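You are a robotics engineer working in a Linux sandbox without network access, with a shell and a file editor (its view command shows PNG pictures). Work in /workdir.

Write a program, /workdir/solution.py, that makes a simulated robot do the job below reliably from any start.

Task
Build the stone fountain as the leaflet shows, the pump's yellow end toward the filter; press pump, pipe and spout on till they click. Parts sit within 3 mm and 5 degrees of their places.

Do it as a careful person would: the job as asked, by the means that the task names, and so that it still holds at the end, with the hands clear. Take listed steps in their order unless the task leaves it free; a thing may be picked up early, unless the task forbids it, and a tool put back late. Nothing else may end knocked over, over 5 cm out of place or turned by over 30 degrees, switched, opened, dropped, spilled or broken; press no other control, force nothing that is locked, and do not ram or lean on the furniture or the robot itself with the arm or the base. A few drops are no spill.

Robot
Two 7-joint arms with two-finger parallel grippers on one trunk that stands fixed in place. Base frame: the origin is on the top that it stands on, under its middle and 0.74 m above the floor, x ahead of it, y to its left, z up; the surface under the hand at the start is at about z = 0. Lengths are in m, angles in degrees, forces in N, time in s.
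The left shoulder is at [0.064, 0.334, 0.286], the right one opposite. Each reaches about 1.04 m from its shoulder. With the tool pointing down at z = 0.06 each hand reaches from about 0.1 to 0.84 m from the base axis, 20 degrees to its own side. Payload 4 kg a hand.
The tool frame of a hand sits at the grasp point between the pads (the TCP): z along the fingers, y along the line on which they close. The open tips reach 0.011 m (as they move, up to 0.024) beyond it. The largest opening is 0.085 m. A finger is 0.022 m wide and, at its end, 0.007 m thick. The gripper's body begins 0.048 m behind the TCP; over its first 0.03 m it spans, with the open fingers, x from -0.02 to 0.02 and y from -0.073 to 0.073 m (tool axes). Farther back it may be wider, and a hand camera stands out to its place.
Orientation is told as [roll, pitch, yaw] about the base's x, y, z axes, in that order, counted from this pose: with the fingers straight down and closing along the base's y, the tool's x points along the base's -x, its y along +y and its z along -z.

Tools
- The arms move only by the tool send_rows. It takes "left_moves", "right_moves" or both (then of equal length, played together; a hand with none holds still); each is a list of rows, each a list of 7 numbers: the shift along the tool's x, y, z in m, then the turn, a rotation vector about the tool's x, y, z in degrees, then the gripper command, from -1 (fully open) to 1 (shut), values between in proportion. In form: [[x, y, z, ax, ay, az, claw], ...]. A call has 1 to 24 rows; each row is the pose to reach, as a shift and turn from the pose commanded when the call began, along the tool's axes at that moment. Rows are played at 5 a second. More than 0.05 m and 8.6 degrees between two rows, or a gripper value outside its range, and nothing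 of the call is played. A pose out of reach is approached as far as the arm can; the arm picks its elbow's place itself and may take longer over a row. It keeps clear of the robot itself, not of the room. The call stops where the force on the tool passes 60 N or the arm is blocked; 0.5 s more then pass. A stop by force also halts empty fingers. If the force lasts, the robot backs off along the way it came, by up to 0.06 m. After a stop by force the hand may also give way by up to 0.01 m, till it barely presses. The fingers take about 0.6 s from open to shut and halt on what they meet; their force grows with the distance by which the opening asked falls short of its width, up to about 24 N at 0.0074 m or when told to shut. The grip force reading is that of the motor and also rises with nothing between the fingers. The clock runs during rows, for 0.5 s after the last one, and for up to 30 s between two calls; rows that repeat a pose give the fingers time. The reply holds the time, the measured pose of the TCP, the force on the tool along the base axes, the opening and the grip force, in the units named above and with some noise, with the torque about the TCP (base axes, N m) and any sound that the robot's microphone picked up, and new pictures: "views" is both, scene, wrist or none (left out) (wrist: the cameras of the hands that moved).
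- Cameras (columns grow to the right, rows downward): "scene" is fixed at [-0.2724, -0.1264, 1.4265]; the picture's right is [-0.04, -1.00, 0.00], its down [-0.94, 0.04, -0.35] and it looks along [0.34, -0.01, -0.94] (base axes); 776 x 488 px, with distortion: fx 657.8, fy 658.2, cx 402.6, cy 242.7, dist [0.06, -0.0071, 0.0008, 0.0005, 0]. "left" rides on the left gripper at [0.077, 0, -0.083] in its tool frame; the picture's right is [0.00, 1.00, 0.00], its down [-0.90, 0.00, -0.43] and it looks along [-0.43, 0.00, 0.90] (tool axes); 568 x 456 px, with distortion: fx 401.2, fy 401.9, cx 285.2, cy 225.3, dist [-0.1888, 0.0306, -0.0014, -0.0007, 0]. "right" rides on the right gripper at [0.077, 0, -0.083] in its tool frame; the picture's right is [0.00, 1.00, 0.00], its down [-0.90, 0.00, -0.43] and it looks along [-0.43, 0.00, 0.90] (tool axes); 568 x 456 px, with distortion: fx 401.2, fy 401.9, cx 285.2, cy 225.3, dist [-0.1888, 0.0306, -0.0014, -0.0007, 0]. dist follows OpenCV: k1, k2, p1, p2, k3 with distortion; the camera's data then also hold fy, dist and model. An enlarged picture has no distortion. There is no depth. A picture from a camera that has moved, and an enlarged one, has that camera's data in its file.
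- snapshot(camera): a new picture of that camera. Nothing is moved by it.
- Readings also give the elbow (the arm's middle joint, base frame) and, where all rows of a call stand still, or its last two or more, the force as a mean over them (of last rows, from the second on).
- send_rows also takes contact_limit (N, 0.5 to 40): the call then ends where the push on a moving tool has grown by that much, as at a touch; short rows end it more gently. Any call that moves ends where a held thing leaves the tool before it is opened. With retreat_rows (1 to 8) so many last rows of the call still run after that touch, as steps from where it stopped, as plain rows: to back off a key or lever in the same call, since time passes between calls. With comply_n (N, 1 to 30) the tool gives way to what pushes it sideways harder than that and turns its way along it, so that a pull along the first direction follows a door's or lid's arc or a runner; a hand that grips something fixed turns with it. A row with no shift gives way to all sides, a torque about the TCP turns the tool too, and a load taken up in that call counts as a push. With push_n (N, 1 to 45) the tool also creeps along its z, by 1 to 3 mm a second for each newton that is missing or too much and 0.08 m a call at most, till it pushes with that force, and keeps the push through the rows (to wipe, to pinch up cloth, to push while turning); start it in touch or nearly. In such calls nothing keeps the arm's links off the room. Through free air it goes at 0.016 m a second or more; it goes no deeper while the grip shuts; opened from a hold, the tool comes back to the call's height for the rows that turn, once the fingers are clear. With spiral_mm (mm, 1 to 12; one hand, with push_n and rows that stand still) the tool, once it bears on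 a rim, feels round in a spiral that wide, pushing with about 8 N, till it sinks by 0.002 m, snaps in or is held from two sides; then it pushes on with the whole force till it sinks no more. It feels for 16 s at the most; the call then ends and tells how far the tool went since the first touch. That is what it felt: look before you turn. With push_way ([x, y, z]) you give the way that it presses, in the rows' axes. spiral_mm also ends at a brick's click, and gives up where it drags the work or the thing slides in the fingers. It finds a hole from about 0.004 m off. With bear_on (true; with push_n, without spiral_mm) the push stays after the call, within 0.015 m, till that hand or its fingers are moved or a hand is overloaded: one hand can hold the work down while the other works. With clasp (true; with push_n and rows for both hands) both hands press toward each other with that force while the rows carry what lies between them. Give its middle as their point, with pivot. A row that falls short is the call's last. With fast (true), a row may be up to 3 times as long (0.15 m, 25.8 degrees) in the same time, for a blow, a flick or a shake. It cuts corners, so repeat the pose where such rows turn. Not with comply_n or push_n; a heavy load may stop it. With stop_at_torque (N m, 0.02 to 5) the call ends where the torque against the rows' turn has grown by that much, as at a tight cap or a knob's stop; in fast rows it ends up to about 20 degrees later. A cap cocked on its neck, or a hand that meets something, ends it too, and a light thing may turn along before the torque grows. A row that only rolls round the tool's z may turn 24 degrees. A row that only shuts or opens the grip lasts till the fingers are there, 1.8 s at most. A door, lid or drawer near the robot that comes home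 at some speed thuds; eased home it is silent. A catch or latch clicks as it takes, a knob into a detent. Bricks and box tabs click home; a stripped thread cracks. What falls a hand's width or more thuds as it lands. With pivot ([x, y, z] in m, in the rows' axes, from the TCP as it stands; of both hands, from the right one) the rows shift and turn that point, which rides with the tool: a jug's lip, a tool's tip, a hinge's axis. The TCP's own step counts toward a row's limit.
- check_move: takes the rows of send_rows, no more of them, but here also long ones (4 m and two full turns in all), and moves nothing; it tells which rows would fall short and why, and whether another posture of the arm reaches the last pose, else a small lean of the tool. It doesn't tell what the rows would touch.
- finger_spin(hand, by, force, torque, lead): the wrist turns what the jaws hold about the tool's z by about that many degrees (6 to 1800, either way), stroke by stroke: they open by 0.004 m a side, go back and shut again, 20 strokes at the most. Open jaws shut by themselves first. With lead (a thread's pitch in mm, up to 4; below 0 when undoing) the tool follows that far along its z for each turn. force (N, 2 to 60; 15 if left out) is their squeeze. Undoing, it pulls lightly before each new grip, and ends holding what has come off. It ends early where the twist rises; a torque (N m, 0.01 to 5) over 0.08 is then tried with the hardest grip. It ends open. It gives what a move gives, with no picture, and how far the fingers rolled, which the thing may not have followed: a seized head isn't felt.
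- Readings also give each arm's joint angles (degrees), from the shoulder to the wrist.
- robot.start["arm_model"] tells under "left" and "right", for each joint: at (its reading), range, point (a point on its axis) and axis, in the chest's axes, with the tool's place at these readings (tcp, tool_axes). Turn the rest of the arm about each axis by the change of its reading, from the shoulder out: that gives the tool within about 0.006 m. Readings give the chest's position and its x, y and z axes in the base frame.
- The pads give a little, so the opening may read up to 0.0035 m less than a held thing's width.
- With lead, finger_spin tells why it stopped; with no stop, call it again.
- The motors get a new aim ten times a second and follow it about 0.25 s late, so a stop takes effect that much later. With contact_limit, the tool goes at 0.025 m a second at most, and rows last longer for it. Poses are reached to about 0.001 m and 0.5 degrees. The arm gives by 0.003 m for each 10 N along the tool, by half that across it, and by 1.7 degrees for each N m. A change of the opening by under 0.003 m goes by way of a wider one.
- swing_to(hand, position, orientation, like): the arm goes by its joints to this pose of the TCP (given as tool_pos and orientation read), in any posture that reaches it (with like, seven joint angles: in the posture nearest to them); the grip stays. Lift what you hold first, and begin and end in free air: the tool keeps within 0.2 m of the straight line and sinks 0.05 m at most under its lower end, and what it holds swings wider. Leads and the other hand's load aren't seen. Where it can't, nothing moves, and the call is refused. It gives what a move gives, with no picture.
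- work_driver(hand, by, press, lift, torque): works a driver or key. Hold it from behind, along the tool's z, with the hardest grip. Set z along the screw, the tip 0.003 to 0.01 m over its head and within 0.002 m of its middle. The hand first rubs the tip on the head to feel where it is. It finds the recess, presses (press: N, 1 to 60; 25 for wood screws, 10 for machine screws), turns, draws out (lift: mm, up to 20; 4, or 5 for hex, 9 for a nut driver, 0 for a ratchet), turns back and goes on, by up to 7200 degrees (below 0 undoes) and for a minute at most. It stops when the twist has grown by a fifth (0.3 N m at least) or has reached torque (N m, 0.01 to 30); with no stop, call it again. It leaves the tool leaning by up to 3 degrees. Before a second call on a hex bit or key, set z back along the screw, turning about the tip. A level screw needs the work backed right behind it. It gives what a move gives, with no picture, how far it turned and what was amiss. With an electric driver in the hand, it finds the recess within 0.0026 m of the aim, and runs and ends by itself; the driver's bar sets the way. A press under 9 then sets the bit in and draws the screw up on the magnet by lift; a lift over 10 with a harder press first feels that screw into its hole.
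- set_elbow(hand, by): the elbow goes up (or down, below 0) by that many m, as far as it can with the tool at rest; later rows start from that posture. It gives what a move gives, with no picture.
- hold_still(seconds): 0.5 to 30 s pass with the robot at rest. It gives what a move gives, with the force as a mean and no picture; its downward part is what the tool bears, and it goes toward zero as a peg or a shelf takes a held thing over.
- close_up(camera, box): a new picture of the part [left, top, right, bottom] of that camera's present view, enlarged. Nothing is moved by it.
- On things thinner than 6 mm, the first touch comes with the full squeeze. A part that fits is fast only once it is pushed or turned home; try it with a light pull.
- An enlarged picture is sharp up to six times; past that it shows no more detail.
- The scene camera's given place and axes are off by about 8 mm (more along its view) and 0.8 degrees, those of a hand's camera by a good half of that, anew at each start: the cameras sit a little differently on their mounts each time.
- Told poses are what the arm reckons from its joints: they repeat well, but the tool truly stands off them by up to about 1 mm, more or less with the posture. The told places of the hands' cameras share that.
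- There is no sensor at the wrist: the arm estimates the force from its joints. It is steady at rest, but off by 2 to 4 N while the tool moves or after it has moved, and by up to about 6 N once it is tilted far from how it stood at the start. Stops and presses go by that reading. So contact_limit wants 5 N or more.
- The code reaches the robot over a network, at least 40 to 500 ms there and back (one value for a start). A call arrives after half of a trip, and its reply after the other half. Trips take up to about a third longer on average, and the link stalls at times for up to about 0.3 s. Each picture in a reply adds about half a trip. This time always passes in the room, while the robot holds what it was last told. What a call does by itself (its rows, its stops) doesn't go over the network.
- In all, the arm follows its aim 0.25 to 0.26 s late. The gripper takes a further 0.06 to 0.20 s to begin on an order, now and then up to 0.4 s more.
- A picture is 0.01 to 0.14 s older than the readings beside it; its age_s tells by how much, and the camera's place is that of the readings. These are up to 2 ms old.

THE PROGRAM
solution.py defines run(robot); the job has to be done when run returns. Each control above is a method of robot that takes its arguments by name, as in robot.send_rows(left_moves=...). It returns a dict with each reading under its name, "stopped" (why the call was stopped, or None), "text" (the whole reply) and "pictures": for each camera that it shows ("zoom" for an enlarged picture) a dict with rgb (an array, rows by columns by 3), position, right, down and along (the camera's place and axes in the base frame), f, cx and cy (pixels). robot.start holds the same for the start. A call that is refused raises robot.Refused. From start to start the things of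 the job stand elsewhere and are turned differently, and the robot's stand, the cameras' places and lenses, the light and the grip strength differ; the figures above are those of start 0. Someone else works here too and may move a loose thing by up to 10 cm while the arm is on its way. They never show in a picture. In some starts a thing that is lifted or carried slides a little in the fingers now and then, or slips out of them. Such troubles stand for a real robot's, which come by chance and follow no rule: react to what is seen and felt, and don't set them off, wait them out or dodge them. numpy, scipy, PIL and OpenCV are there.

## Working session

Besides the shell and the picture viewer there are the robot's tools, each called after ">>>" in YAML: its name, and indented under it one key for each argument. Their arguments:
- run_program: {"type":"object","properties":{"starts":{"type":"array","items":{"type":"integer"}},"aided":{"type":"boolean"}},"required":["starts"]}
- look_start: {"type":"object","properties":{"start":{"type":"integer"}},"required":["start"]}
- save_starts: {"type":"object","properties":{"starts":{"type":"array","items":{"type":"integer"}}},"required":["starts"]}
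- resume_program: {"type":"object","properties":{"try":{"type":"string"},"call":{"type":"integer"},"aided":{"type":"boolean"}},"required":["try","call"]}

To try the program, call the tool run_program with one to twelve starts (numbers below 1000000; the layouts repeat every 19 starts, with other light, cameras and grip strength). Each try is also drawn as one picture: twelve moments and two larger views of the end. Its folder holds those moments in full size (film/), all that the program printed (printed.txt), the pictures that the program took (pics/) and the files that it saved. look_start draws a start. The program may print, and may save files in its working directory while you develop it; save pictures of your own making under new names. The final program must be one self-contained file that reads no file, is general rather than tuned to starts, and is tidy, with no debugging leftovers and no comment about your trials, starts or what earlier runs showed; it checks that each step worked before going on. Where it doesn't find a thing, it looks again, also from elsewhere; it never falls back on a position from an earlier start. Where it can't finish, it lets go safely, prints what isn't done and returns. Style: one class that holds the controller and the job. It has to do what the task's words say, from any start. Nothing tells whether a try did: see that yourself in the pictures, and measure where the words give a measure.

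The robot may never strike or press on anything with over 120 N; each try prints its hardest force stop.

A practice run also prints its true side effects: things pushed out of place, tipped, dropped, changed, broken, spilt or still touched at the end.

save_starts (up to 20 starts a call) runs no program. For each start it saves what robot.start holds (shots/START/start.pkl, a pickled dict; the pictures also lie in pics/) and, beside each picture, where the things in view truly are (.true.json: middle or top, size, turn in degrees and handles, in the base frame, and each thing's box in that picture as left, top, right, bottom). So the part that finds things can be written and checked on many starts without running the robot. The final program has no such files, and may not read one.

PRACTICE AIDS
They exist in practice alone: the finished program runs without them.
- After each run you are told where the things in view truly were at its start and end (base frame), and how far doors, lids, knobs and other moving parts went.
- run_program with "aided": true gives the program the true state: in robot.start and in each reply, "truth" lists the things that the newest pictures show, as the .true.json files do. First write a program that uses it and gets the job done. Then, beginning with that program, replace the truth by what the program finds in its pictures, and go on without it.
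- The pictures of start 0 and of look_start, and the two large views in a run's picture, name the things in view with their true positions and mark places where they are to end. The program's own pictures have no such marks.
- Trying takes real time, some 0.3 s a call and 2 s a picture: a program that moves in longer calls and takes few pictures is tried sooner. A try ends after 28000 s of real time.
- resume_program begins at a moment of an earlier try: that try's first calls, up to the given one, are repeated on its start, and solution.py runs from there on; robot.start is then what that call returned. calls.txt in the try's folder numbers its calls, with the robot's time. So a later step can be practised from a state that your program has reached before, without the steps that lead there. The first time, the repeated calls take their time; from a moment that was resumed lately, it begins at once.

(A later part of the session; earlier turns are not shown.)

```bash
cd /workdir; cat dev/p/6_*.py
```

```text
class FountainBuilder:
    """Controls the two arms and does the job. A step that fails raises RuntimeError and is taken again."""

    def __init__(self, robot):
        self.robot, self.readings = robot, robot.start
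        self.random = np.random.default_rng(0)
        self.arms = [self.new_arm('left'), self.new_arm('right')]
        self.places = {'mast': pose(), 'unseen': pose(), 'wall': pose(0.6 * X), 'side': pose(-0.55 * Y)}
        self.places.update({f'{arm.name} foot': pose(arm.points[0] * [1, 1, 0]) for arm in self.arms})
        self.built, self.fallen, self.last_seen, self.patterns = ['basin'], set(), {}, {}
        self.table_tint = {}
        self.clicked, self.basin_in_doubt, self.setbacks, self.slides_made = set(), False, 0, 0

    def new_arm(self, name):
        arm = upright_arm(self.readings['arm_model'][name], self.readings['chest position'])
        arm.name, arm.width, arm.parked, arm.goal, arm.failed = name, OPEN, False, PARKED, []
        arm.load = arm.grip = arm.hold = None
        arm.aim = self.tool(arm)
        arm.lens = self.readings['pictures'][name]
        arm.mount = inv(arm.aim) @ camera_pose(arm.lens)
        return arm

    # Readings and room to move

    def tool(self, arm):
        axes = Rotation.from_euler('xyz', self.readings[f'{arm.name}_orientation'], degrees=True).as_matrix()
        return pose(self.readings[f'{arm.name}_tool_pos'], axes @ TOOL_DOWN)

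    def joints(self, arm):
        return np.array(self.readings[f'{arm.name}_joint angles'])

    def opening(self, arm):
        return self.readings[f'{arm.name}_opening']

    def missing(self):
        return [name for name in PARTS if name not in self.built]

    def other(self, arm):
        return self.arms[arm is self.arms[0]]

    def balls(self, arm, joints, width, laden=False):
        """Centres for each posture, and radii, of the balls round an arm, its hand and, if laden, its load."""
        frames, hand = link_frames(arm, joints), hand_balls(width)
        if laden and arm.load:
            load = THINGS[arm.load]
            points = apply(arm.grip, np.vstack([load.inside[:40], load.hull[::len(load.hull) // 30]]))
            hand = np.vstack([hand, np.column_stack([points, np.zeros(len(points))])])
        centres = [apply(frames[:, link], [[*arm.points[0, :2], height]]) for link, height, _ in ARM_BALLS]
        centres.append(apply(frames[:, 6] @ arm.tool, hand[:, :3]))
        return np.concatenate(centres, 1), np.append([radius for *_, radius in ARM_BALLS], hand[:, 3])

    def gaps(self, arm, joints, width, skip=None, laden=False, others=None):
        """For each posture, how far each moving ball is from the room, the other arm and the arm's own root."""
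        centres, radii = self.balls(arm, joints, width, laden)
        other = self.other(arm)
        far_centres, far_radii = self.balls(other, self.joints(other) if others is None else others, OPEN)
        big = far_radii > 0.015
        gap = (norm(centres[:, :, None] - far_centres[:, big], axis=3) - far_radii[big]).min(2) - 0.012
        gap[:, 10:] = np.minimum(gap[:, 10:], (norm(centres[:, 10:, None] - centres[:, None, :6], axis=3) - radii[:6]).min(2))
        gap = np.minimum(gap, centres[..., 2]) - radii
        for name, frame in self.places.items():
            if name != skip:
                margin = 0.008 if name in ('wall', 'side', 'leaflet') else 0
                gap = np.minimum(gap, clearance(THINGS[name].shape, apply(inv(frame), centres), radii + margin))
        gap[:, :10] -= 0.015
        return gap[:, 4:]

    def free_space(self, name, points, radius=0):
        """How far balls are from everything but one thing."""
        return np.min([clearance(THINGS[other].shape, apply(inv(frame), points), radius)
                       for other, frame in self.places.items() if other != name], 0)

    def table_space(self, name, points, radius=0):
        """How far balls are from the table's edges and from everything but one thing."""
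        aside = np.abs(points[..., 1] - self.places['basin'][1, 3]) if 'basin' in self.places else 0
        return np.minimum(np.minimum(points[..., 0] + 0.055, 0.57 - aside) - radius, self.free_space(name, points, radius))

    def ways_out(self, name, frame, tools, width):
        """For tool poses at a part, the cost and direction of drawing both clear: steeply if there is room, else along the fingers."""
        balls, hull = hand_balls(width), PARTS[name].hull
        centres, corners = apply(tools, balls[:, :3]), apply(frame, hull[::len(hull) // 12])
        fits = self.free_space(name, centres, balls[:, 3]).min(1) > 0
        costs, ways = np.full(len(tools), np.inf), unit(Z - tools[:, :3, 1] * tools[:, 2:3, 1])
        guided = self.rise(name, frame) > 0.04 or (name == 'pipe' and tilt(frame) < 20)
        for toll, way in [(0, ways.copy()), (2, -tools[:, :3, 2])][:2 - guided]:
            index = np.flatnonzero(fits & (costs > toll))
            shifts = np.linspace(0, HOVER, 12)[:, None, None, None] * way[index, None]
            room = self.free_space(name, centres[index, :FINGER_BALLS] + shifts, balls[:FINGER_BALLS, 3]).min((0, 2))
            overlap = np.maximum(-self.free_space(name, corners + shifts[::2]), 0).max(2)
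            cost = np.where(room > 0, toll + 3 * shortfall(room, 0.005) + 1500 * (overlap.max(0) - overlap[0]), np.inf)
            better = cost < costs[index]
            costs[index[better]], ways[index[better]] = cost[better], way[index[better]]
        return costs, ways

    def stances(self, arm, targets, lifts, width, skip=None):
        """For each tool pose, the cost of coming onto it from where it is shifted by its lift, and the best posture to begin in."""
        costs, tops, lifts = np.full(len(targets), np.inf), np.zeros((len(targets), 7)), np.broadcast_to(lifts, (len(targets), 3))
        index, top = postures(arm, shifted(targets, lifts))
        joints, cost = top, (top[:, 2] / 90) ** 2 + (top[:, 4] / 110) ** 4 + np.abs(top - self.joints(arm)).max(1) / 200
        cost += sum(8 * shortfall(np.abs(top - each).max(1), 70) for each in arm.failed)
        for share in (1, 0.5, 0) if lifts.any() else (1,):
            if len(index):
                joints, there = follow(arm, joints, shifted(targets[index], share * lifts[index]), 3)
                room = joint_room(arm, joints)
                gaps = self.gaps(arm, joints, OPEN if share == 1 else width, skip, others=PARKED)
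                cost = cost + shortfall(room, 25) + 20 * shortfall(room, 11) + 0.4 * shortfall(np.abs(joints[:, 5]), 15)
                cost = cost + 0.7 * shortfall(gaps, 0.02).sum(1) + 4 * shortfall(gaps[:, :8].min(1), 0.03)
                good = there & (room > 3) & (gaps.min(1) > 0)
                index, top, joints, cost = index[good], top[good], joints[good], cost[good]
        for k in np.argsort(-cost):
            costs[index[k]], tops[index[k]] = cost[k], top[k]
        return costs, tops

    def can_reach(self, arm, target, width, skip=None, margin=0.0):
        """Whether the tool can go from where it is straight to a pose."""
        joints, start = [self.joints(arm)], self.tool(arm)
        change = inv(start) @ target
        change = np.append(change[:3, 3], Rotation.from_matrix(change[:3, :3]).as_rotvec())
        for share in (0.25, 0.5, 0.75, 1):
            joints, there = follow(arm, joints, start @ nudge(share * change))
            if not there[0] or joint_room(arm, joints)[0] < 2 or self.gaps(arm, joints, width, skip, True).min() < margin:
                return False
        return True

    # Moves

    def note(self, reply):
        """Keeps a reply's readings and whether a click was heard; returns why the call was stopped, if it was."""
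        self.readings = reply
        if 'snap' in str(reply.get('heard', '')):
            self.clicked.update(self.missing()[:1])
        return reply['stopped']

    def move(self, arm, target, step=0.02, rest=0, **options):
        """Moves the tool along a straight line; returns why it was stopped, if it was."""
        change = inv(arm.aim) @ target
        row = np.append(change[:3, 3], Rotation.from_matrix(change[:3, :3]).as_rotvec(degrees=True))
        count = int(np.clip(np.ceil(max(norm(row[:3]) / step, norm(row[3:]) / 6)), 1, 24 - rest))
        rows = [[*(row * min(k / count, 1)).tolist(), 1 - 2 * arm.width / OPEN] for k in range(1, count + rest + 1)]
        stopped = self.note(self.robot.send_rows(**{f'{arm.name}_moves': rows}, **options))
        short = stopped or 'push_n' in options or apart(self.tool(arm), target)[0] > 0.0055
        arm.aim, arm.parked = self.tool(arm) if short else target, False
        return stopped

    def set_fingers(self, arm, width):
        arm.width = float(min(width, OPEN))
        self.move(arm, arm.aim, rest=1)

    def swing(self, arm, start, goal):
        """Goes straight from one posture to another, by halves where the tool's path is too curved for one swing."""
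        path = tool_poses(arm, np.linspace(start, goal, 20))
        places, angles = path[:, :3, 3], Rotation.from_matrix(path[-1, :3, :3] @ TOOL_DOWN).as_euler('xyz', degrees=True)
        reply = None
        if (norm(places - np.linspace(places[0], places[-1], 20), axis=1).max() < 0.15
                and places[:, 2].min() > places[[0, -1], 2].min() - 0.03):
            try:
                reply = self.robot.swing_to(hand=arm.name, position=places[-1].tolist(), orientation=angles.tolist(), like=goal.tolist())
            except self.robot.Refused:
                if np.abs(goal - start).max() < 20:
                    raise
        if reply is None:
            self.swing(arm, start, (start + goal) / 2)
            self.swing(arm, (start + goal) / 2, goal)
            return
        stopped = self.note(reply)
        arm.aim = self.tool(arm) if stopped else path[-1]
        self.check_load(arm)
        if stopped:
            raise RuntimeError(f'the {arm.name} arm was stopped on its way')

    def way_cost(self, arm, way):
        """The cost of a chain of postures: for its length, for coming near things, and for carrying a part high or over them."""
        joints = np.vstack([np.linspace(a, b, int(np.abs(a - b).max() / 2.5) + 3) for a, b in zip(way, way[1:])])
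        gaps, places = self.gaps(arm, joints, arm.width, laden=True).min(1), tool_poses(arm, joints)[:, :3, 3]
        run = np.append(0, norm(np.diff(places, axis=0), axis=1).cumsum())
        wanted = np.minimum(np.minimum(gaps[0] + 0.2 * run, gaps[-1] + 0.2 * (run[-1] - run)), 0.025)
        if (gaps < np.minimum(wanted - 0.004, 0.005)).any():
            return np.inf
        cost = ((wanted - gaps).max() / 0.005) ** 2 + np.abs(np.diff(way, axis=0)).max(1).sum() / 100 + 0.2 * len(way)
        if arm.load:
            below = [clearance(THINGS[name].shape, apply(inv(frame), places * [1, 1, 0]), 0) < 0.045
                     for name, frame in self.places.items() if name not in self.built[1:]]
            cost += np.diff(run) @ (40 * places[1:, 2] + 8 * np.any(below, 0)[1:])
        return cost

    def travel(self, arm, goal):
        """Takes the arm to a posture by the best of a number of ways, with ever wider detours while none is clear."""
        start, arm.goal, arm.parked = self.joints(arm), goal, False
        best = np.array([start, goal]) if not arm.load else route(arm, start, goal, np.zeros((2, 3)), 0, np.zeros(3))
        least = self.way_cost(arm, best)
        for attempt in range(200):
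            if least < (attempt - 25 * bool(arm.load)) / 2 + 3:
                break
            lifts = self.random.uniform(0.01, min(0.08 + attempt / 400, 0.3), (2, 1)) * (self.random.random((2, 1)) < 0.6)
            lifts = lifts * unit(Z + self.random.normal(0, attempt / 400, (2, 3)))
            way = route(arm, start, goal, lifts, self.random.random(), self.random.normal(0, 0.01 + attempt / 1200, 3))
            if attempt > 40 and attempt % 2 and not arm.load:
                raised = [1, self.random.uniform(0, 0.8), 1, self.random.uniform(0.5, 1), 1, 1, 1]
                way = np.array([start, start * raised, goal * raised, goal])
            cost = self.way_cost(arm, way)
            if cost < least:
                least, best = cost, way
        if np.isinf(least):
            raise RuntimeError(f'the {arm.name} arm has no clear way')
        for a, b in zip(best, best[1:]):
            self.swing(arm, a, b)

    def park(self, arm):
        if not arm.parked:
            self.travel(arm, PARKED)
            if arm.width < OPEN and not arm.load:
                self.set_fingers(arm, OPEN)
            arm.parked = True

    def check_load(self, arm):
        """Raises if the fingers have closed further than the part that they should hold allows."""
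        if arm.load and self.opening(arm) < max(arm.width + 0.0012, arm.hold.width / 2):
            name, arm.load = arm.load, None
            self.lose(name, self.tool(arm) @ arm.grip)
            raise RuntimeError(f'the {name} is not between the fingers')

    def lose(self, name, frame):
        """Notes that a part lies somehow, perhaps near this pose."""
        self.places.pop(name, None)
        self.fallen.add(name)
        self.last_seen[name] = frame
```

```bash
cd /workdir; cat dev/p/7_*.py
```

```text
    # Looking

    def outlook(self, arm, tool):
        """A view without a new picture: where a hand's camera looks at a tool pose, and what is in its way."""
        lens = arm.lens
        view = SimpleNamespace(pose=tool @ arm.mount, f=lens['f'], rgb=lens['rgb'], centre=np.array([lens['cx'], lens['cy']]))
        view.hiding = [(THINGS[name].shape, frame) for name, frame in self.places.items() if name not in ROOM]
        view.hiding.append((finger_shape(self.opening(arm)), tool))
        if arm.load:
            view.hiding.append((THINGS[arm.load].shape, tool @ arm.grip))
        centres, radii = zip(*(self.balls(each, self.joints(each), OPEN) for each in self.arms))
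        centres, radii = np.hstack(centres)[0], np.hstack(radii)
        far = norm(centres - view.pose[:3, 3], axis=1) > 0.2
        view.balls = centres[far], radii[far]
        return view

    def look(self, arm, around=None):
        """An undistorted view from a hand's camera, enlarged on points if they are given."""
        view = self.outlook(arm, self.tool(arm))
        size = np.array(view.rgb.shape[1::-1])
        middle = half = size / 2
        if around is not None:
            flat = np.clip((project(view, around) - view.centre) / view.f, -1, 1)
            pixels = np.clip(flat * (1 + 0.9 * arm.lens['dist'][0] * (flat ** 2).sum(1, keepdims=True)) * view.f + view.centre, 0, size)
            half = half * np.clip((np.ptp(pixels, axis=0) / size).max(), 0.3, 1)
            middle = np.clip((pixels.min(0) + pixels.max(0)) / 2, half, size - half)
        box = [round(value) for value in (*(middle - half), *(middle + half))]
        picture = self.robot.close_up(camera=arm.name, box=box)['pictures']['zoom']
        view.f, view.centre = picture['f'], np.array([picture['cx'], picture['cy']]) - 0.5
        view.rgb = cv2.GaussianBlur(picture['rgb'].astype(np.float32), (0, 0), 0.7)
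        self.balance(view, arm.name)
        return view

    def balance(self, view, camera):
        """Gives the view its colours relative to the table's, which is the commonest colour where the table is in sight."""
        logs = np.log(view.rgb + 8)
        tint = np.dstack([logs[..., 0] - logs[..., 1], logs[..., 2] - logs[..., 1], logs[..., 1]])
        pixels = np.array(list(product(range(4, tint.shape[1], 12), range(4, tint.shape[0], 12))))
        points = ground(view, pixels, 0)
        points = points[(np.abs(points[:, :2] - [0.28, -0.05]) < [0.3, 0.5]).all(1)]
        samples = at_points(view, tint, points[visible(view, points)])
        if camera not in self.table_tint:
            crowd = (norm(samples[:, None, :2] - samples[:, :2], axis=2) < 0.03).sum(1)
            self.table_tint[camera] = samples[crowd.argmax()]
        samples = samples[norm(samples[:, :2] - self.table_tint[camera][:2], axis=1) < 0.07]
        if len(samples) > 150:
            self.table_tint[camera] = np.median(samples, 0)
        view.tint = tint - self.table_tint[camera]

    def calibrate(self, arm, views):
        """Finds from the open fingers' pads how the hand's camera sits on its mount, and corrects its views."""
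        pads = pad_shape()
        local = [SimpleNamespace(**{**vars(view), 'pose': arm.mount, 'hiding': [], 'balls': (np.zeros((0, 3)), 0)}) for view in views]
        seen, _ = best_of(fit(pads, up(shift), local, pose(), [4] * 3 + [0.35] * 3) for shift in (-0.014, -0.007, 0, 0.007, 0.014))
        seen, support = fit(pads, pose(seen[:3, 3]), local, pose(), [1] * 3 + [0.5] * 3)
        if support > 0.65:
            change = inv(arm.mount) @ inv(seen) @ arm.mount
            arm.mount = arm.mount @ change
            for view in views:
                view.pose = view.pose @ change
        return support > 0.65

    def is_vacant(self, name, frame):
        """Whether a thing could be at this pose: over the table, and where nothing else is."""
        return (self.table_space(name, apply(frame, THINGS[name].inside)) < 0).mean() < 0.25

    def is_borne(self, name, frame):
        """Whether a part at this pose has something to rest on all round its middle."""
        item = PARTS[name]
        points = apply(frame, np.vstack([item.hull, item.inside]))
        resting = points[np.minimum(self.free_space(name, points), points[:, 2]) < 0.008] - apply(frame, item.middle)
        return (resting @ rings((1, 0)).T).max(0, initial=-1).min() > -0.005

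    def spot(self, name, view):
        """The pose and score of a thing whose place is not known, from the patch of its colour that fits it best."""
        item, guesses = THINGS[name], []
        for patch in patches(view, item.colours):
            frames, misses = match_patch(item, view, patch, turn(Z, np.arange(0, 180 / item.alike, 7.5)), 0)
            guess = frames[misses.argmin()]
            if misses.min() < 0.3 and (name in self.built or self.is_vacant(name, guess)) and in_sight(view, item, guess):
                guesses += list(guess @ half_hidden_turns(name))
        return measure(item, [view], guesses, RESTING)

    def survey(self, view, wanted=None, turns=np.eye(4)[None]):
        """Brings the places of the loose things up to date with a view; a thing that has gone from its place is forgotten."""
        names, seen = ['basin', 'stand', *PARTS], []
        for name in names:
            item, known = THINGS[name], self.places.get(name)
            if known is not None and (name == wanted or (name not in self.built and in_sight(view, item, known))):
                frame, score = measure(item, [view], known @ turns if name == wanted else [known], RESTING)
                if score > (0.3 if name in self.fallen else 0.55):
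                    self.places[name] = slid(item, known, frame)
                    seen.append(name)
                elif name == wanted or at_points(view, coloured(view, TABLE), apply(known, item.inside)).mean() > 0.6:
                    self.last_seen[name] = self.places.pop(name)
        # After a setback, things may have been pushed from places that the view does not show.
        sure = [name for name in self.places if name in seen + self.built or not self.setbacks]
        found = {name: self.spot(name, view) for name in names if name not in (*sure, *self.fallen, 'pipe')}
        for name, (frame, score) in sorted(found.items(), key=lambda each: -each[1][1]):
            if score > 0.6 and self.is_vacant(name, frame):
                self.places[name] = level(frame * [[1], [1], [0], [1]])
        if 'stand' in self.places and 'pipe' not in self.places:
            standing = up(0.012) @ self.places['stand']
            if measure(THINGS['pipe'], [view], [standing], RESTING)[1] > 0.58:
                self.places['pipe'] = standing

    def follow_leaflet(self, views):
        """Brings the place of the leaflet up to date, if it has been pushed."""
        known, shape = self.places['leaflet'], THINGS['leaflet'].shape
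        frame, support = fit(shape, known, views, known, (10, 15, 0.1, 0.01, 0.01, 4))
        if support > max(0.55, fit(shape, known, views, known, (1, 1, 0.1, 0.01, 0.01, 0.3))[1] + 0.15):
            self.places['leaflet'] = frame
            for view in views:
                view.hiding = [(each, frame if each is shape else place) for each, place in view.hiding]

    def overviews(self):
        """Yields views from one lookout after another, each of which has been surveyed."""
        for arm, lookout in product(sorted(self.arms, key=lambda arm: arm.parked), LOOKOUTS[[1, 2, 0, 3]]):
            self.park(self.other(arm))
            self.travel(arm, lookout)
            view = self.look(arm)
            self.follow_leaflet([view])
            self.survey(view)
            yield view

    def look_from_sides(self, arm, tool, points, own=None, count=2):
        """Enlarged views of points, from places round a tool pose that lie far apart and show them best."""
        shifts = np.array([shift for shift in rings((0.02, 0), (0.04, 0), (0.06, 0), sides=8)
                           if self.can_reach(arm, pose(shift) @ tool, arm.width, margin=0.008)])
        if not len(shifts):
            raise RuntimeError('there is no room to look from')
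        worth = np.array([visible(self.outlook(arm, pose(shift) @ tool), points, own).mean() for shift in shifts])
        picks = np.array(list(product(range(len(shifts)), repeat=count)))
        spacing = norm(shifts[picks] - shifts[np.roll(picks, 1, 1)], axis=2).min(1)
        views = []
        for shift in shifts[picks[(worth[picks].sum(1) + 9 * np.minimum(spacing, 0.09) - 2 * spacing).argmax()]]:
            self.carry(arm, pose(shift) @ tool)
            views.append(self.look(arm, np.vstack([points + offset for offset in rings((0.012, 0), sides=4)])))
        return views

    def hints(self, name, view):
        """An image that is 1 where a view shows a part's colours, but less where a known thing accounts for them."""
        image = coloured(view, *PARTS[name].colours).astype(float)
        for other, frame in self.places.items():
            item, covered = THINGS[other], np.zeros(image.shape, np.uint8)
            corners = apply(frame, item.hull + 0.003 * unit(item.hull - item.middle))
            if other not in ROOM and in_picture(view, apply(frame, item.inside)).any():
                cv2.fillConvexPoly(covered, cv2.convexHull(project(view, corners).clip(-30000, 30000).astype(np.int32)), 1)
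                image[(covered > 0) & (coloured(view, *item.colours) if item.colours else True)] *= 0.3
        return image

    def strays(self, name, view):
        """Places on the table where a view shows a part's colours and no known thing accounts for them."""
        item, found = PARTS[name], []
        mask = self.hints(name, view)[::2, ::2] == 1
        points = ground(view, 2 * np.argwhere(mask)[:, ::-1], 0.005)
        view = SimpleNamespace(**{**vars(view), 'hiding': view.hiding + [(THINGS['mast'].shape, pose())]})
        mask[mask] = visible(view, points) & (self.table_space(name, points) > 0)
        labels, count = ndimage.label(ndimage.binary_opening(mask, np.ones((2, 2))))
        for number in range(1, count + 1):
            patch = labels == number
            place = ground(view, 2 * np.argwhere(patch)[:, ::-1], 0.01).mean(0)
            area = patch.sum() * (2 * norm(place - view.pose[:3, 3]) / view.f) ** 2
            border = ndimage.binary_dilation(patch, iterations=4) & ~patch
            if area > 0.25 * np.sort(np.ptp(item.hull, axis=0))[1:].prod() and coloured(view, TABLE)[::2, ::2][border].mean() > 0.2:
                found.append(place)
        return sorted(found, key=lambda place: norm(place - apply(self.last_seen.get(name, pose()), item.middle)))

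    def look_down(self, spot, radius, height):
        """Views from three sides of what lies round a spot, up to a height; none if no hand gets above it."""
        shifts = [np.zeros(3), *rings((0.08, 0), sides=4)]
        tools = [pose((*spot[:2], z), turn(Z, yaw) @ TOOL_DOWN @ turn(Y, 25)) @ pose(-0.08 * X)
                 for yaw, z in product(range(0, 360, 20), (height + 0.21, height + 0.27))]
        tools, toll = np.array([pose(shift) @ tool for shift in shifts for tool in tools]), 40 * norm(shifts, axis=1).repeat(len(tools))
        options = [(arm, *self.stances(arm, tools, 0, OPEN)) for arm in self.arms]
        arm, costs, tops = min(options, key=lambda option: (option[1] + toll).min() + option[0].parked)
        if np.isinf(costs.min()):
            return []
        self.park(self.other(arm))
        self.travel(arm, tops[(costs + toll).argmin()])
        return self.look_from_sides(arm, arm.aim, rings((radius, 0.03), (0.05, height), sides=16) + spot * [1, 1, 0], count=3)

    def examine(self, name, spot):
        """Looks down on a spot for a part that may lie there in any way; returns its pose and score."""
        item = PARTS[name]
        views = self.look_down(spot, 0.08 + norm(item.hull - item.middle, axis=1).max(), 0.03)
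        if not views:
            return None, 0.0
        self.follow_leaflet(views)
        places = self.random.uniform((-0.11, -0.11, 0.004), (0.11, 0.11, 0.17), (200000, 3)) + spot * [1, 1, 0]
        for view in views:
            view.hints = self.hints(name, view)
            places = places[at_points(view, ndimage.grey_closing(view.hints, 7), places) > self.random.random(len(places))]
        places = places[(self.table_space(name, places) > 0.002) & np.any([visible(view, places) for view in views], 0)]
        if not len(places):
            return None, 0.0
        space = partial(self.table_space, name)
        frame, score = find_fallen(name, views, tumbled(item, views, places, space), self.patterns.get(name), space)
        if name == 'pipe':
            ends = apply(self.last_seen.get(name, frame), item.hull)
            frame = min(frame, upended(item, frame), key=lambda each: norm(apply(each, item.hull) - ends, axis=1).sum())
        score *= self.is_vacant(name, frame) and any(in_sight(view, item, frame) for view in views)
        return frame, score if self.is_borne(name, frame) else 0.7 * score

    def suspects(self, name):
        """Yields spots where a part may be: in sight of the hand, where it was last seen, in the basin, and all over the table."""
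        for arm in self.arms:
            if not arm.parked:
                view = self.look(arm)
                self.survey(view)
                yield from self.strays(name, view)[:1]
        if name in self.fallen:
            basin, last = self.places['basin'][:3, 3], apply(self.last_seen[name], PARTS[name].middle)
            yield from [basin, last] if norm((basin - last)[:2]) < 0.13 else [last, basin]
        for view in self.overviews():
            yield from [None] + self.strays(name, view)
        yield from (self.places[each][:3, 3] for each in ('basin', 'cover', 'stand') if each in self.places)
        yield from apply(self.places['basin'], rings((0.14, 0), sides=6))

    def locate(self, name):
        """Makes sure that a part's place is known; a doubtful match counts only if there is no better one anywhere."""
        tried, fits = [], []
        for spot in () if name in self.places else self.suspects(name):
            if name not in self.places and spot is not None and all(norm((spot - each)[:2]) > 0.05 for each in tried):
                tried.append(spot)
                fits.append(self.examine(name, spot))
            if name in self.places or best_of(fits)[1] > 0.7:
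                break
        if name not in self.places:
            if best_of(fits)[1] < 0.45:
                raise RuntimeError(f'the {name} is not to be found')
            self.places[name] = best_of(fits)[0]

    def shift_fountain(self, change):
        """Notes that the basin, with what is built into it, stands shifted and turned on the table."""
        for name in self.built:
            self.places[name] = up(-change[2, 3]) @ change @ self.places[name]

    def find_basin(self):
        """Looks for the basin anew."""
        for view in self.overviews():
            view.hiding = [each for each in view.hiding if all(each[0] is not THINGS[name].shape for name in self.built)]
            frame, score = self.spot('basin', view)
            if score > 0.4:
                known, self.basin_in_doubt = self.places['basin'], False
                axes = known[:3, :3] if 'cover' in self.built else level(frame)[:3, :3]
                return self.shift_fountain(pose(frame[:3, 3], axes) @ inv(known))
        raise RuntimeError('the basin is not to be seen')

    def get_ready(self):
        """Calibrates the hands' cameras, finds the leaflet and the table's end, and takes stock of the things."""
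        views = []
        for arm in self.arms[::-1]:
            self.park(self.other(arm))
            own = []
            for lookout in LOOKOUTS:
                self.travel(arm, lookout)
                own.append(self.look(arm))
                if len(own) >= 3 and self.calibrate(arm, own):
                    break
            else:
                raise RuntimeError(f'the {arm.name} camera does not show its fingers')
            views += own
        self.take_stock(views)
        views = self.overviews()
        while not {'basin', *PARTS} <= set(self.places) and next(views, None):
            pass
        if 'basin' not in self.places:
            raise RuntimeError('the basin is not to be seen')

    def take_stock(self, views):
        leaflet = find_leaflet(views)
        if leaflet is None:
            raise RuntimeError('the leaflet is not to be seen')
        leaflet, _ = fit(THINGS['leaflet'].shape, leaflet, views, leaflet, (6, 6, 0.1, 0.01, 0.01, 2))
        self.places.pop('unseen', None)
        table = np.vstack([ground(view, np.argwhere(ndimage.binary_erosion(coloured(view, TABLE), iterations=4))[::20, ::-1], 0)
                           for view in views])
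        self.places.update(leaflet=leaflet, wall=pose((leaflet[0, 3] + 0.11) * X), side=pose(np.percentile(table[:, 1], 0.2) * Y))
        for view in views:
            view.hiding += [(THINGS[name].shape, frame) for name, frame in self.places.items() if name not in ROOM]
            self.survey(view)
```

```bash
cd /workdir; sed -n 1,230p dev/p/8_*.py
```

```text
    # Planning

    def seats(self, name):
        """All poses that count as a part's place in the fountain."""
        item = PARTS[name]
        return level(self.places[item.onto]) @ item.seat @ like_turns(item)

    def rise(self, name, frame):
        """How far above a pose of a part the hand is clear of what guides the part there."""
        item = PARTS[name]
        offset = apply(inv(self.seats(name)[0]) @ frame, item.middle) - item.middle
        return max(item.entry + 0.035 - offset[2] if norm(offset[:2]) < 0.012 else 0, 0.03)

    def rests(self, name, attitude):
        """Poses of a part in an attitude, just above free spots of the table."""
        item = PARTS[name]
        spots = self.random.uniform((0.16, -0.5, 0.02), (0.5, 0.4, 0.02), (400, 3))
        radius = norm(item.hull - item.middle, axis=1).max() + 0.02
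        room = self.table_space(name, spots, radius)
        frames = np.array([pose(spot, turn(Z, self.random.uniform(0, 360)) @ attitude) @ pose(-item.middle)
                           for spot in spots[np.argsort(-room)[:20].repeat(3)]])
        frames[:, 2, 3] += 0.002 - apply(frames, item.hull)[..., 2].min(1)
        return frames

    def transfers(self, name, frame, targets, leans):
        """Ways to take a part at a pose and bring it to one of the targets, the cheapest first."""
        found = [leg for each in handholds(PARTS[name], frame) for leg in self.transfers_by(name, *each, targets, leans)]
        return sorted(found, key=lambda leg: leg.cost)

    def transfers_by(self, name, place, frame, targets, leans):
        """Yields the best transfers, for each arm, in which a part is held at one place."""
        tools, width = grips(PARTS[name], place, frame), place.gape
        hands = inv(frame) @ tools
        if PARTS[name].round:
            hands[:, :3] = turn(Z, np.degrees(np.arctan2(hands[:, 0, 1], hands[:, 1, 1]))) @ hands[:, :3]
        costs = awkwardness(targets[:, None] @ hands, leans) + awkwardness(tools, ANY_LEAN) + place.cost
        likely = np.isfinite(costs).any(0)
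        if not likely.any():
            return
        tools, hands = tools[likely], hands[likely]
        way_costs, ways = self.ways_out(name, frame, tools, width)
        costs = costs[:, likely] + way_costs + self.random.uniform(0, 0.2 + self.setbacks / 2, len(tools))
        likely = cheapest(costs.min(0), 100)
        tools, hands, ways, costs = tools[likely], hands[likely], ways[likely], costs[:, likely]
        for arm in self.arms if len(tools) else ():
            pick_costs, tops = self.stances(arm, tools, max(self.rise(name, frame), HOVER) * ways, width, name)
            total = costs + pick_costs
            end, pick = np.unravel_index(cheapest((total + self.random.uniform(0, 1, total.shape)).ravel(), 200), total.shape)
            if len(end):
                end_costs, end_tops = self.stances(arm, targets[end] @ hands[pick], self.rise(name, targets[0]) * Z, width, name)
                total = total[end, pick] + end_costs + np.abs(end_tops - tops[pick]).max(1) / 100
                for best in cheapest(total, 30):
                    k = pick[best]
                    yield SimpleNamespace(cost=total[best], arm=arm, hold=place, frame=tools[k] @ inv(hands[k]), tool=tools[k],
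                                          way=ways[k], joints=tops[k], target=targets[end[best]], direct=False)

    def itinerary(self, name, frame, stops):
        """The first leg of the best way to bring a part to its seat with so many stops on the table, or None."""
        item, plans = PARTS[name], []
        if not stops:
            return next(iter(self.transfers(name, frame, self.seats(name), item.leans)), None)
        attitudes = [each for each in item.attitudes[name == 'pipe':] if tilt(each) < tilt(frame) + 45]
        if tilt(frame) > (90 if name in STONES else 150):
            attitudes = item.tipped[:2] + attitudes
        for attitude in attitudes:
            legs = self.transfers(name, frame, self.rests(name, attitude), ANY_LEAN)
            for leg in sorted({leg.target.tobytes(): leg for leg in legs[::-1]}.values(), key=lambda leg: leg.cost)[:4]:
                onward = self.itinerary(name, settled(item, leg.target), stops - 1)
                if onward:
                    leg.cost += onward.cost
                    plans.append(leg)
                    if onward.cost < 12 * stops:
                        return leg
        return min(plans, key=lambda plan: plan.cost, default=None)

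    def plan(self, name):
        """Which hand takes a part and how, and whether it brings it to its seat or first to a better place for a new grip."""
        plans, frame = [], self.grounded(name)
        for stops in range(4):
            plan = self.itinerary(name, frame, stops)
            if plan:
                plan.direct = not stops
                plans.append(plan)
            if len(plans) > 1 or (plans and plans[0].cost < 18 * (stops + 1)):
                break
        return min(plans, key=lambda plan: plan.cost, default=None)

    def removal(self, name):
        """The best way to bring a part, as it lies, to a free spot of the table, if need be with the finger tips; or None."""
        plans = []
        for place, lying in handholds(PARTS[name], self.grounded(name)):
            rests = self.rests(name, lying[:3, :3])
            plans += [leg for each in (place, nip(place)) for leg in self.transfers_by(name, each, lying, rests, ANY_LEAN)]
        return min(plans, key=lambda plan: plan.cost, default=None)

    def grounded(self, name):
        """A part's pose, raised by as much as it was seen sunk into what it lies on."""
        lifts = np.linspace(0, 0.004, 9)
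        points = apply(self.places[name], PARTS[name].hull) + lifts[:, None, None] * Z
        sunk = norm(np.minimum(np.minimum(self.free_space(name, points), points[..., 2]), 0), axis=1)
        return up(lifts[(sunk + 0.7 * lifts).argmin()]) @ self.places[name]

    def slides(self, name):
        """Shifts and twists along which a part can slide, those first after which most grips have room."""
        item, frame = PARTS[name], self.places[name]
        middle, points = pose(apply(frame, item.middle)), apply(up(0.002) @ frame, [*item.hull[::len(item.hull) // 60], *item.inside])
        changes = self.random.uniform(-1, 1, (300, 6)) * [0.06, 0.06, 0, 0, 0, 1] * self.random.uniform(0.3, 1, (300, 1))
        paths = np.array([[middle @ nudge(share * change) @ inv(middle) for share in (0, 0.25, 0.5, 0.75, 1)] for change in changes])
        overlap = np.maximum(-self.table_space(name, apply(paths, points)), 0).max(2)
        gaps = []
        for place, lying in handholds(item, frame):
            tools, balls = grips(item, nip(place), lying), hand_balls(nip(place).gape)
            tools = paths[:, -2:, None] @ tools[cheapest(awkwardness(tools, ANY_LEAN), 34)[::3]]
            gaps.append(self.free_space(name, apply(tools, balls[:, :3]), balls[:, 3]).min(3))
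        room = np.exp(np.minimum(np.concatenate(gaps, 2), 0.005) / 0.005).mean((1, 2))
        return paths[np.argsort(600 * (overlap.max(1) - overlap[:, 0]) + 0.3 * np.abs(changes[:, 5]) - np.log(room))[:10], -1]

    # Taking a part

    def slide_free(self, name):
        """Sets the finger tips on a part that leaves no room for a grip, and draws it to where there is more."""
        points, width = apply(self.places[name], PARTS[name].hull), 0.01
        top = pose((*apply(self.places[name], PARTS[name].middle)[:2], points[:, 2].max() + 0.008))
        tools = np.array([top @ pose(axes=turn(Z, yaw) @ TOOL_DOWN @ turn(Y, lean)) @ up(-tip_reach(width))
                          for yaw, lean in product(range(0, 360, 15), (0, 15, -15, 35, -30))])
        way_costs, ways = self.ways_out(name, self.places[name], tools, width)
        for slide in self.slides(name):
            options = [(arm, *self.stances(arm, tools, HOVER * ways, width, name)) for arm in self.arms]
            costs = [each + self.stances(arm, slide @ tools, HOVER * Z, width, name)[0] + way_costs + np.abs(lean_of(tools)) / 5
                     for arm, each, _ in options]
            side, choice = np.unravel_index(np.argmin(costs), np.shape(costs))
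            if np.isfinite(costs[side][choice]):
                arm, _, tops = options[side]
                self.park(self.other(arm))
                self.travel(arm, tops[choice])
                self.lose(name, slide @ self.places[name])
                arm.width = width
                self.move(arm, tools[choice], rest=1, contact_limit=10)
                press = {'push_n': 1500 * PARTS[name].squeeze, 'push_way': (-arm.aim[2, :3]).tolist()}
                self.move(arm, arm.aim, rest=8, **press)
                self.move(arm, slide @ arm.aim, step=0.004, **press)
                return self.recover()
        self.lose(name, self.places[name])
        raise RuntimeError(f'no hand gets at the {name}')

    def approach(self, name, plan):
        """Brings a hand down round a part, looking at each stage; raises if the part is not where the plan has it."""
        arm, tool, width = plan.arm, plan.tool, plan.hold.gape
        self.places[name] = plan.frame
        self.park(self.other(arm))
        self.travel(arm, plan.joints)
        for height in (0.03, 0, None):
            view = self.look(arm)
            self.survey(view, name, half_hidden_turns(name) if height else yaws([0]))
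            if name not in self.places:
                self.lose(name, plan.frame)
                raise RuntimeError(f'the {name} has gone from its place')
            if name in STONES and height and name not in self.fallen:
                self.patterns[name] = mottling(PARTS[name], view, self.places[name])
            planned, tool = tool, self.places[name] @ inv(plan.frame) @ plan.tool
            if height is None:
                break
            if apart(planned, tool)[0] > 0.015 or not self.can_reach(arm, tool, width, name, margin=-0.002):
                raise RuntimeError(f'the {name} is not where the hand went')
            arm.width = width
            self.move(arm, shifted(tool, height * plan.way), rest=1, contact_limit=10)
        if apart(self.tool(arm), tool)[0] > 0.004:
            raise RuntimeError(f'the fingers are not round the {name}')

    def pick(self, name, plan):
        """Takes a part and lifts it clear; one that slides toward the finger tips is put back for a new grip."""
        arm = plan.arm
        self.approach(name, plan)
        frame = self.places.pop(name)
        grip = inv(self.tool(arm)) @ frame
        self.set_fingers(arm, plan.hold.width - PARTS[name].squeeze)
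        arm.load, arm.grip, arm.hold = name, grip, plan.hold
        self.clicked.discard(name)
        self.check_load(arm)
        rise = self.rise(name, frame)
        if not self.lift(arm, rise * Z if rise > 0.04 or plan.way[2] > 0.99 else 0.05 * plan.way):
            self.clicked.add(name)
            raise RuntimeError(f'the {name} is held fast')
        self.measure_load(arm)
        if norm(apply(arm.grip, arm.hold.point) - apply(grip, arm.hold.point)) > max(arm.hold.sink, 0.006):
            self.put_down(arm, frame)
            raise RuntimeError(f'the {name} slid in the fingers')

    def lift(self, arm, shift):
        """Draws the load up with a light pull, or lets it go if it does not follow; returns whether it came."""
        if self.carry(arm, shifted(arm.aim, shift), contact_limit=13):
            self.let_go(arm)
        return bool(arm.load)

    def measure_load(self, arm, needed=True):
        """Sees how the part sits in the fingers now."""
        item, tool = PARTS[arm.load], self.tool(arm)
        guess = tool @ arm.grip
        view = self.look(arm, apply(guess, block(item.hull.min(0) - 0.006, item.hull.max(0) + 0.006)))
        about = tool @ up(tip_reach(arm.hold.width) - arm.hold.sink)
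        frame, support = fit(item.shape, guess, [view], about, (1, 1, 1, 0.5, 1, 1.5))
        slight, wide = (4, 1, 4, 1, 6, 3), (7, 2, 7, 3, 15, 5)
        for sunk, spread in (0, slight), (0, wide), (0.012, wide), (0.024, wide):
            if not sunk or support < 0.7:
                moved, moved_support = fit(item.shape, up(-sunk) @ guess, [view], about, spread)
                if moved_support > support + 0.04 + 5 * sunk:
                    frame, support = moved, moved_support
        if support > 0.35:
            arm.grip = inv(tool) @ frame
        elif needed:
            raise RuntimeError(f'the {arm.load} sits askew in the fingers')

    def carry(self, arm, target, **options):
        stopped = self.move(arm, target, step=0.015, rest=1, **options)
        self.check_load(arm)
        return stopped

    # Putting a part in

    def go_over(self, arm, name, grip, width, targets, leans):
        """Travels to above one of these poses for a part, if possible one that it can rest in; returns which one."""
        tools = targets @ inv(grip)
        costs, tops = self.stances(arm, tools, self.rise(name, targets[0]) * Z, width + PLAY, name)
        costs += awkwardness(tools, leans) + 50 * norm(targets[:, None, 2, :3] - np.array(PARTS[name].attitudes)[:, 2], axis=2).min(1)
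        if np.isinf(costs.min()):
            raise RuntimeError(f'the {name} cannot be put there as it is held')
        self.travel(arm, tops[costs.argmin()])
        return costs.argmin()

    def sight(self, arm, name, tool):
```

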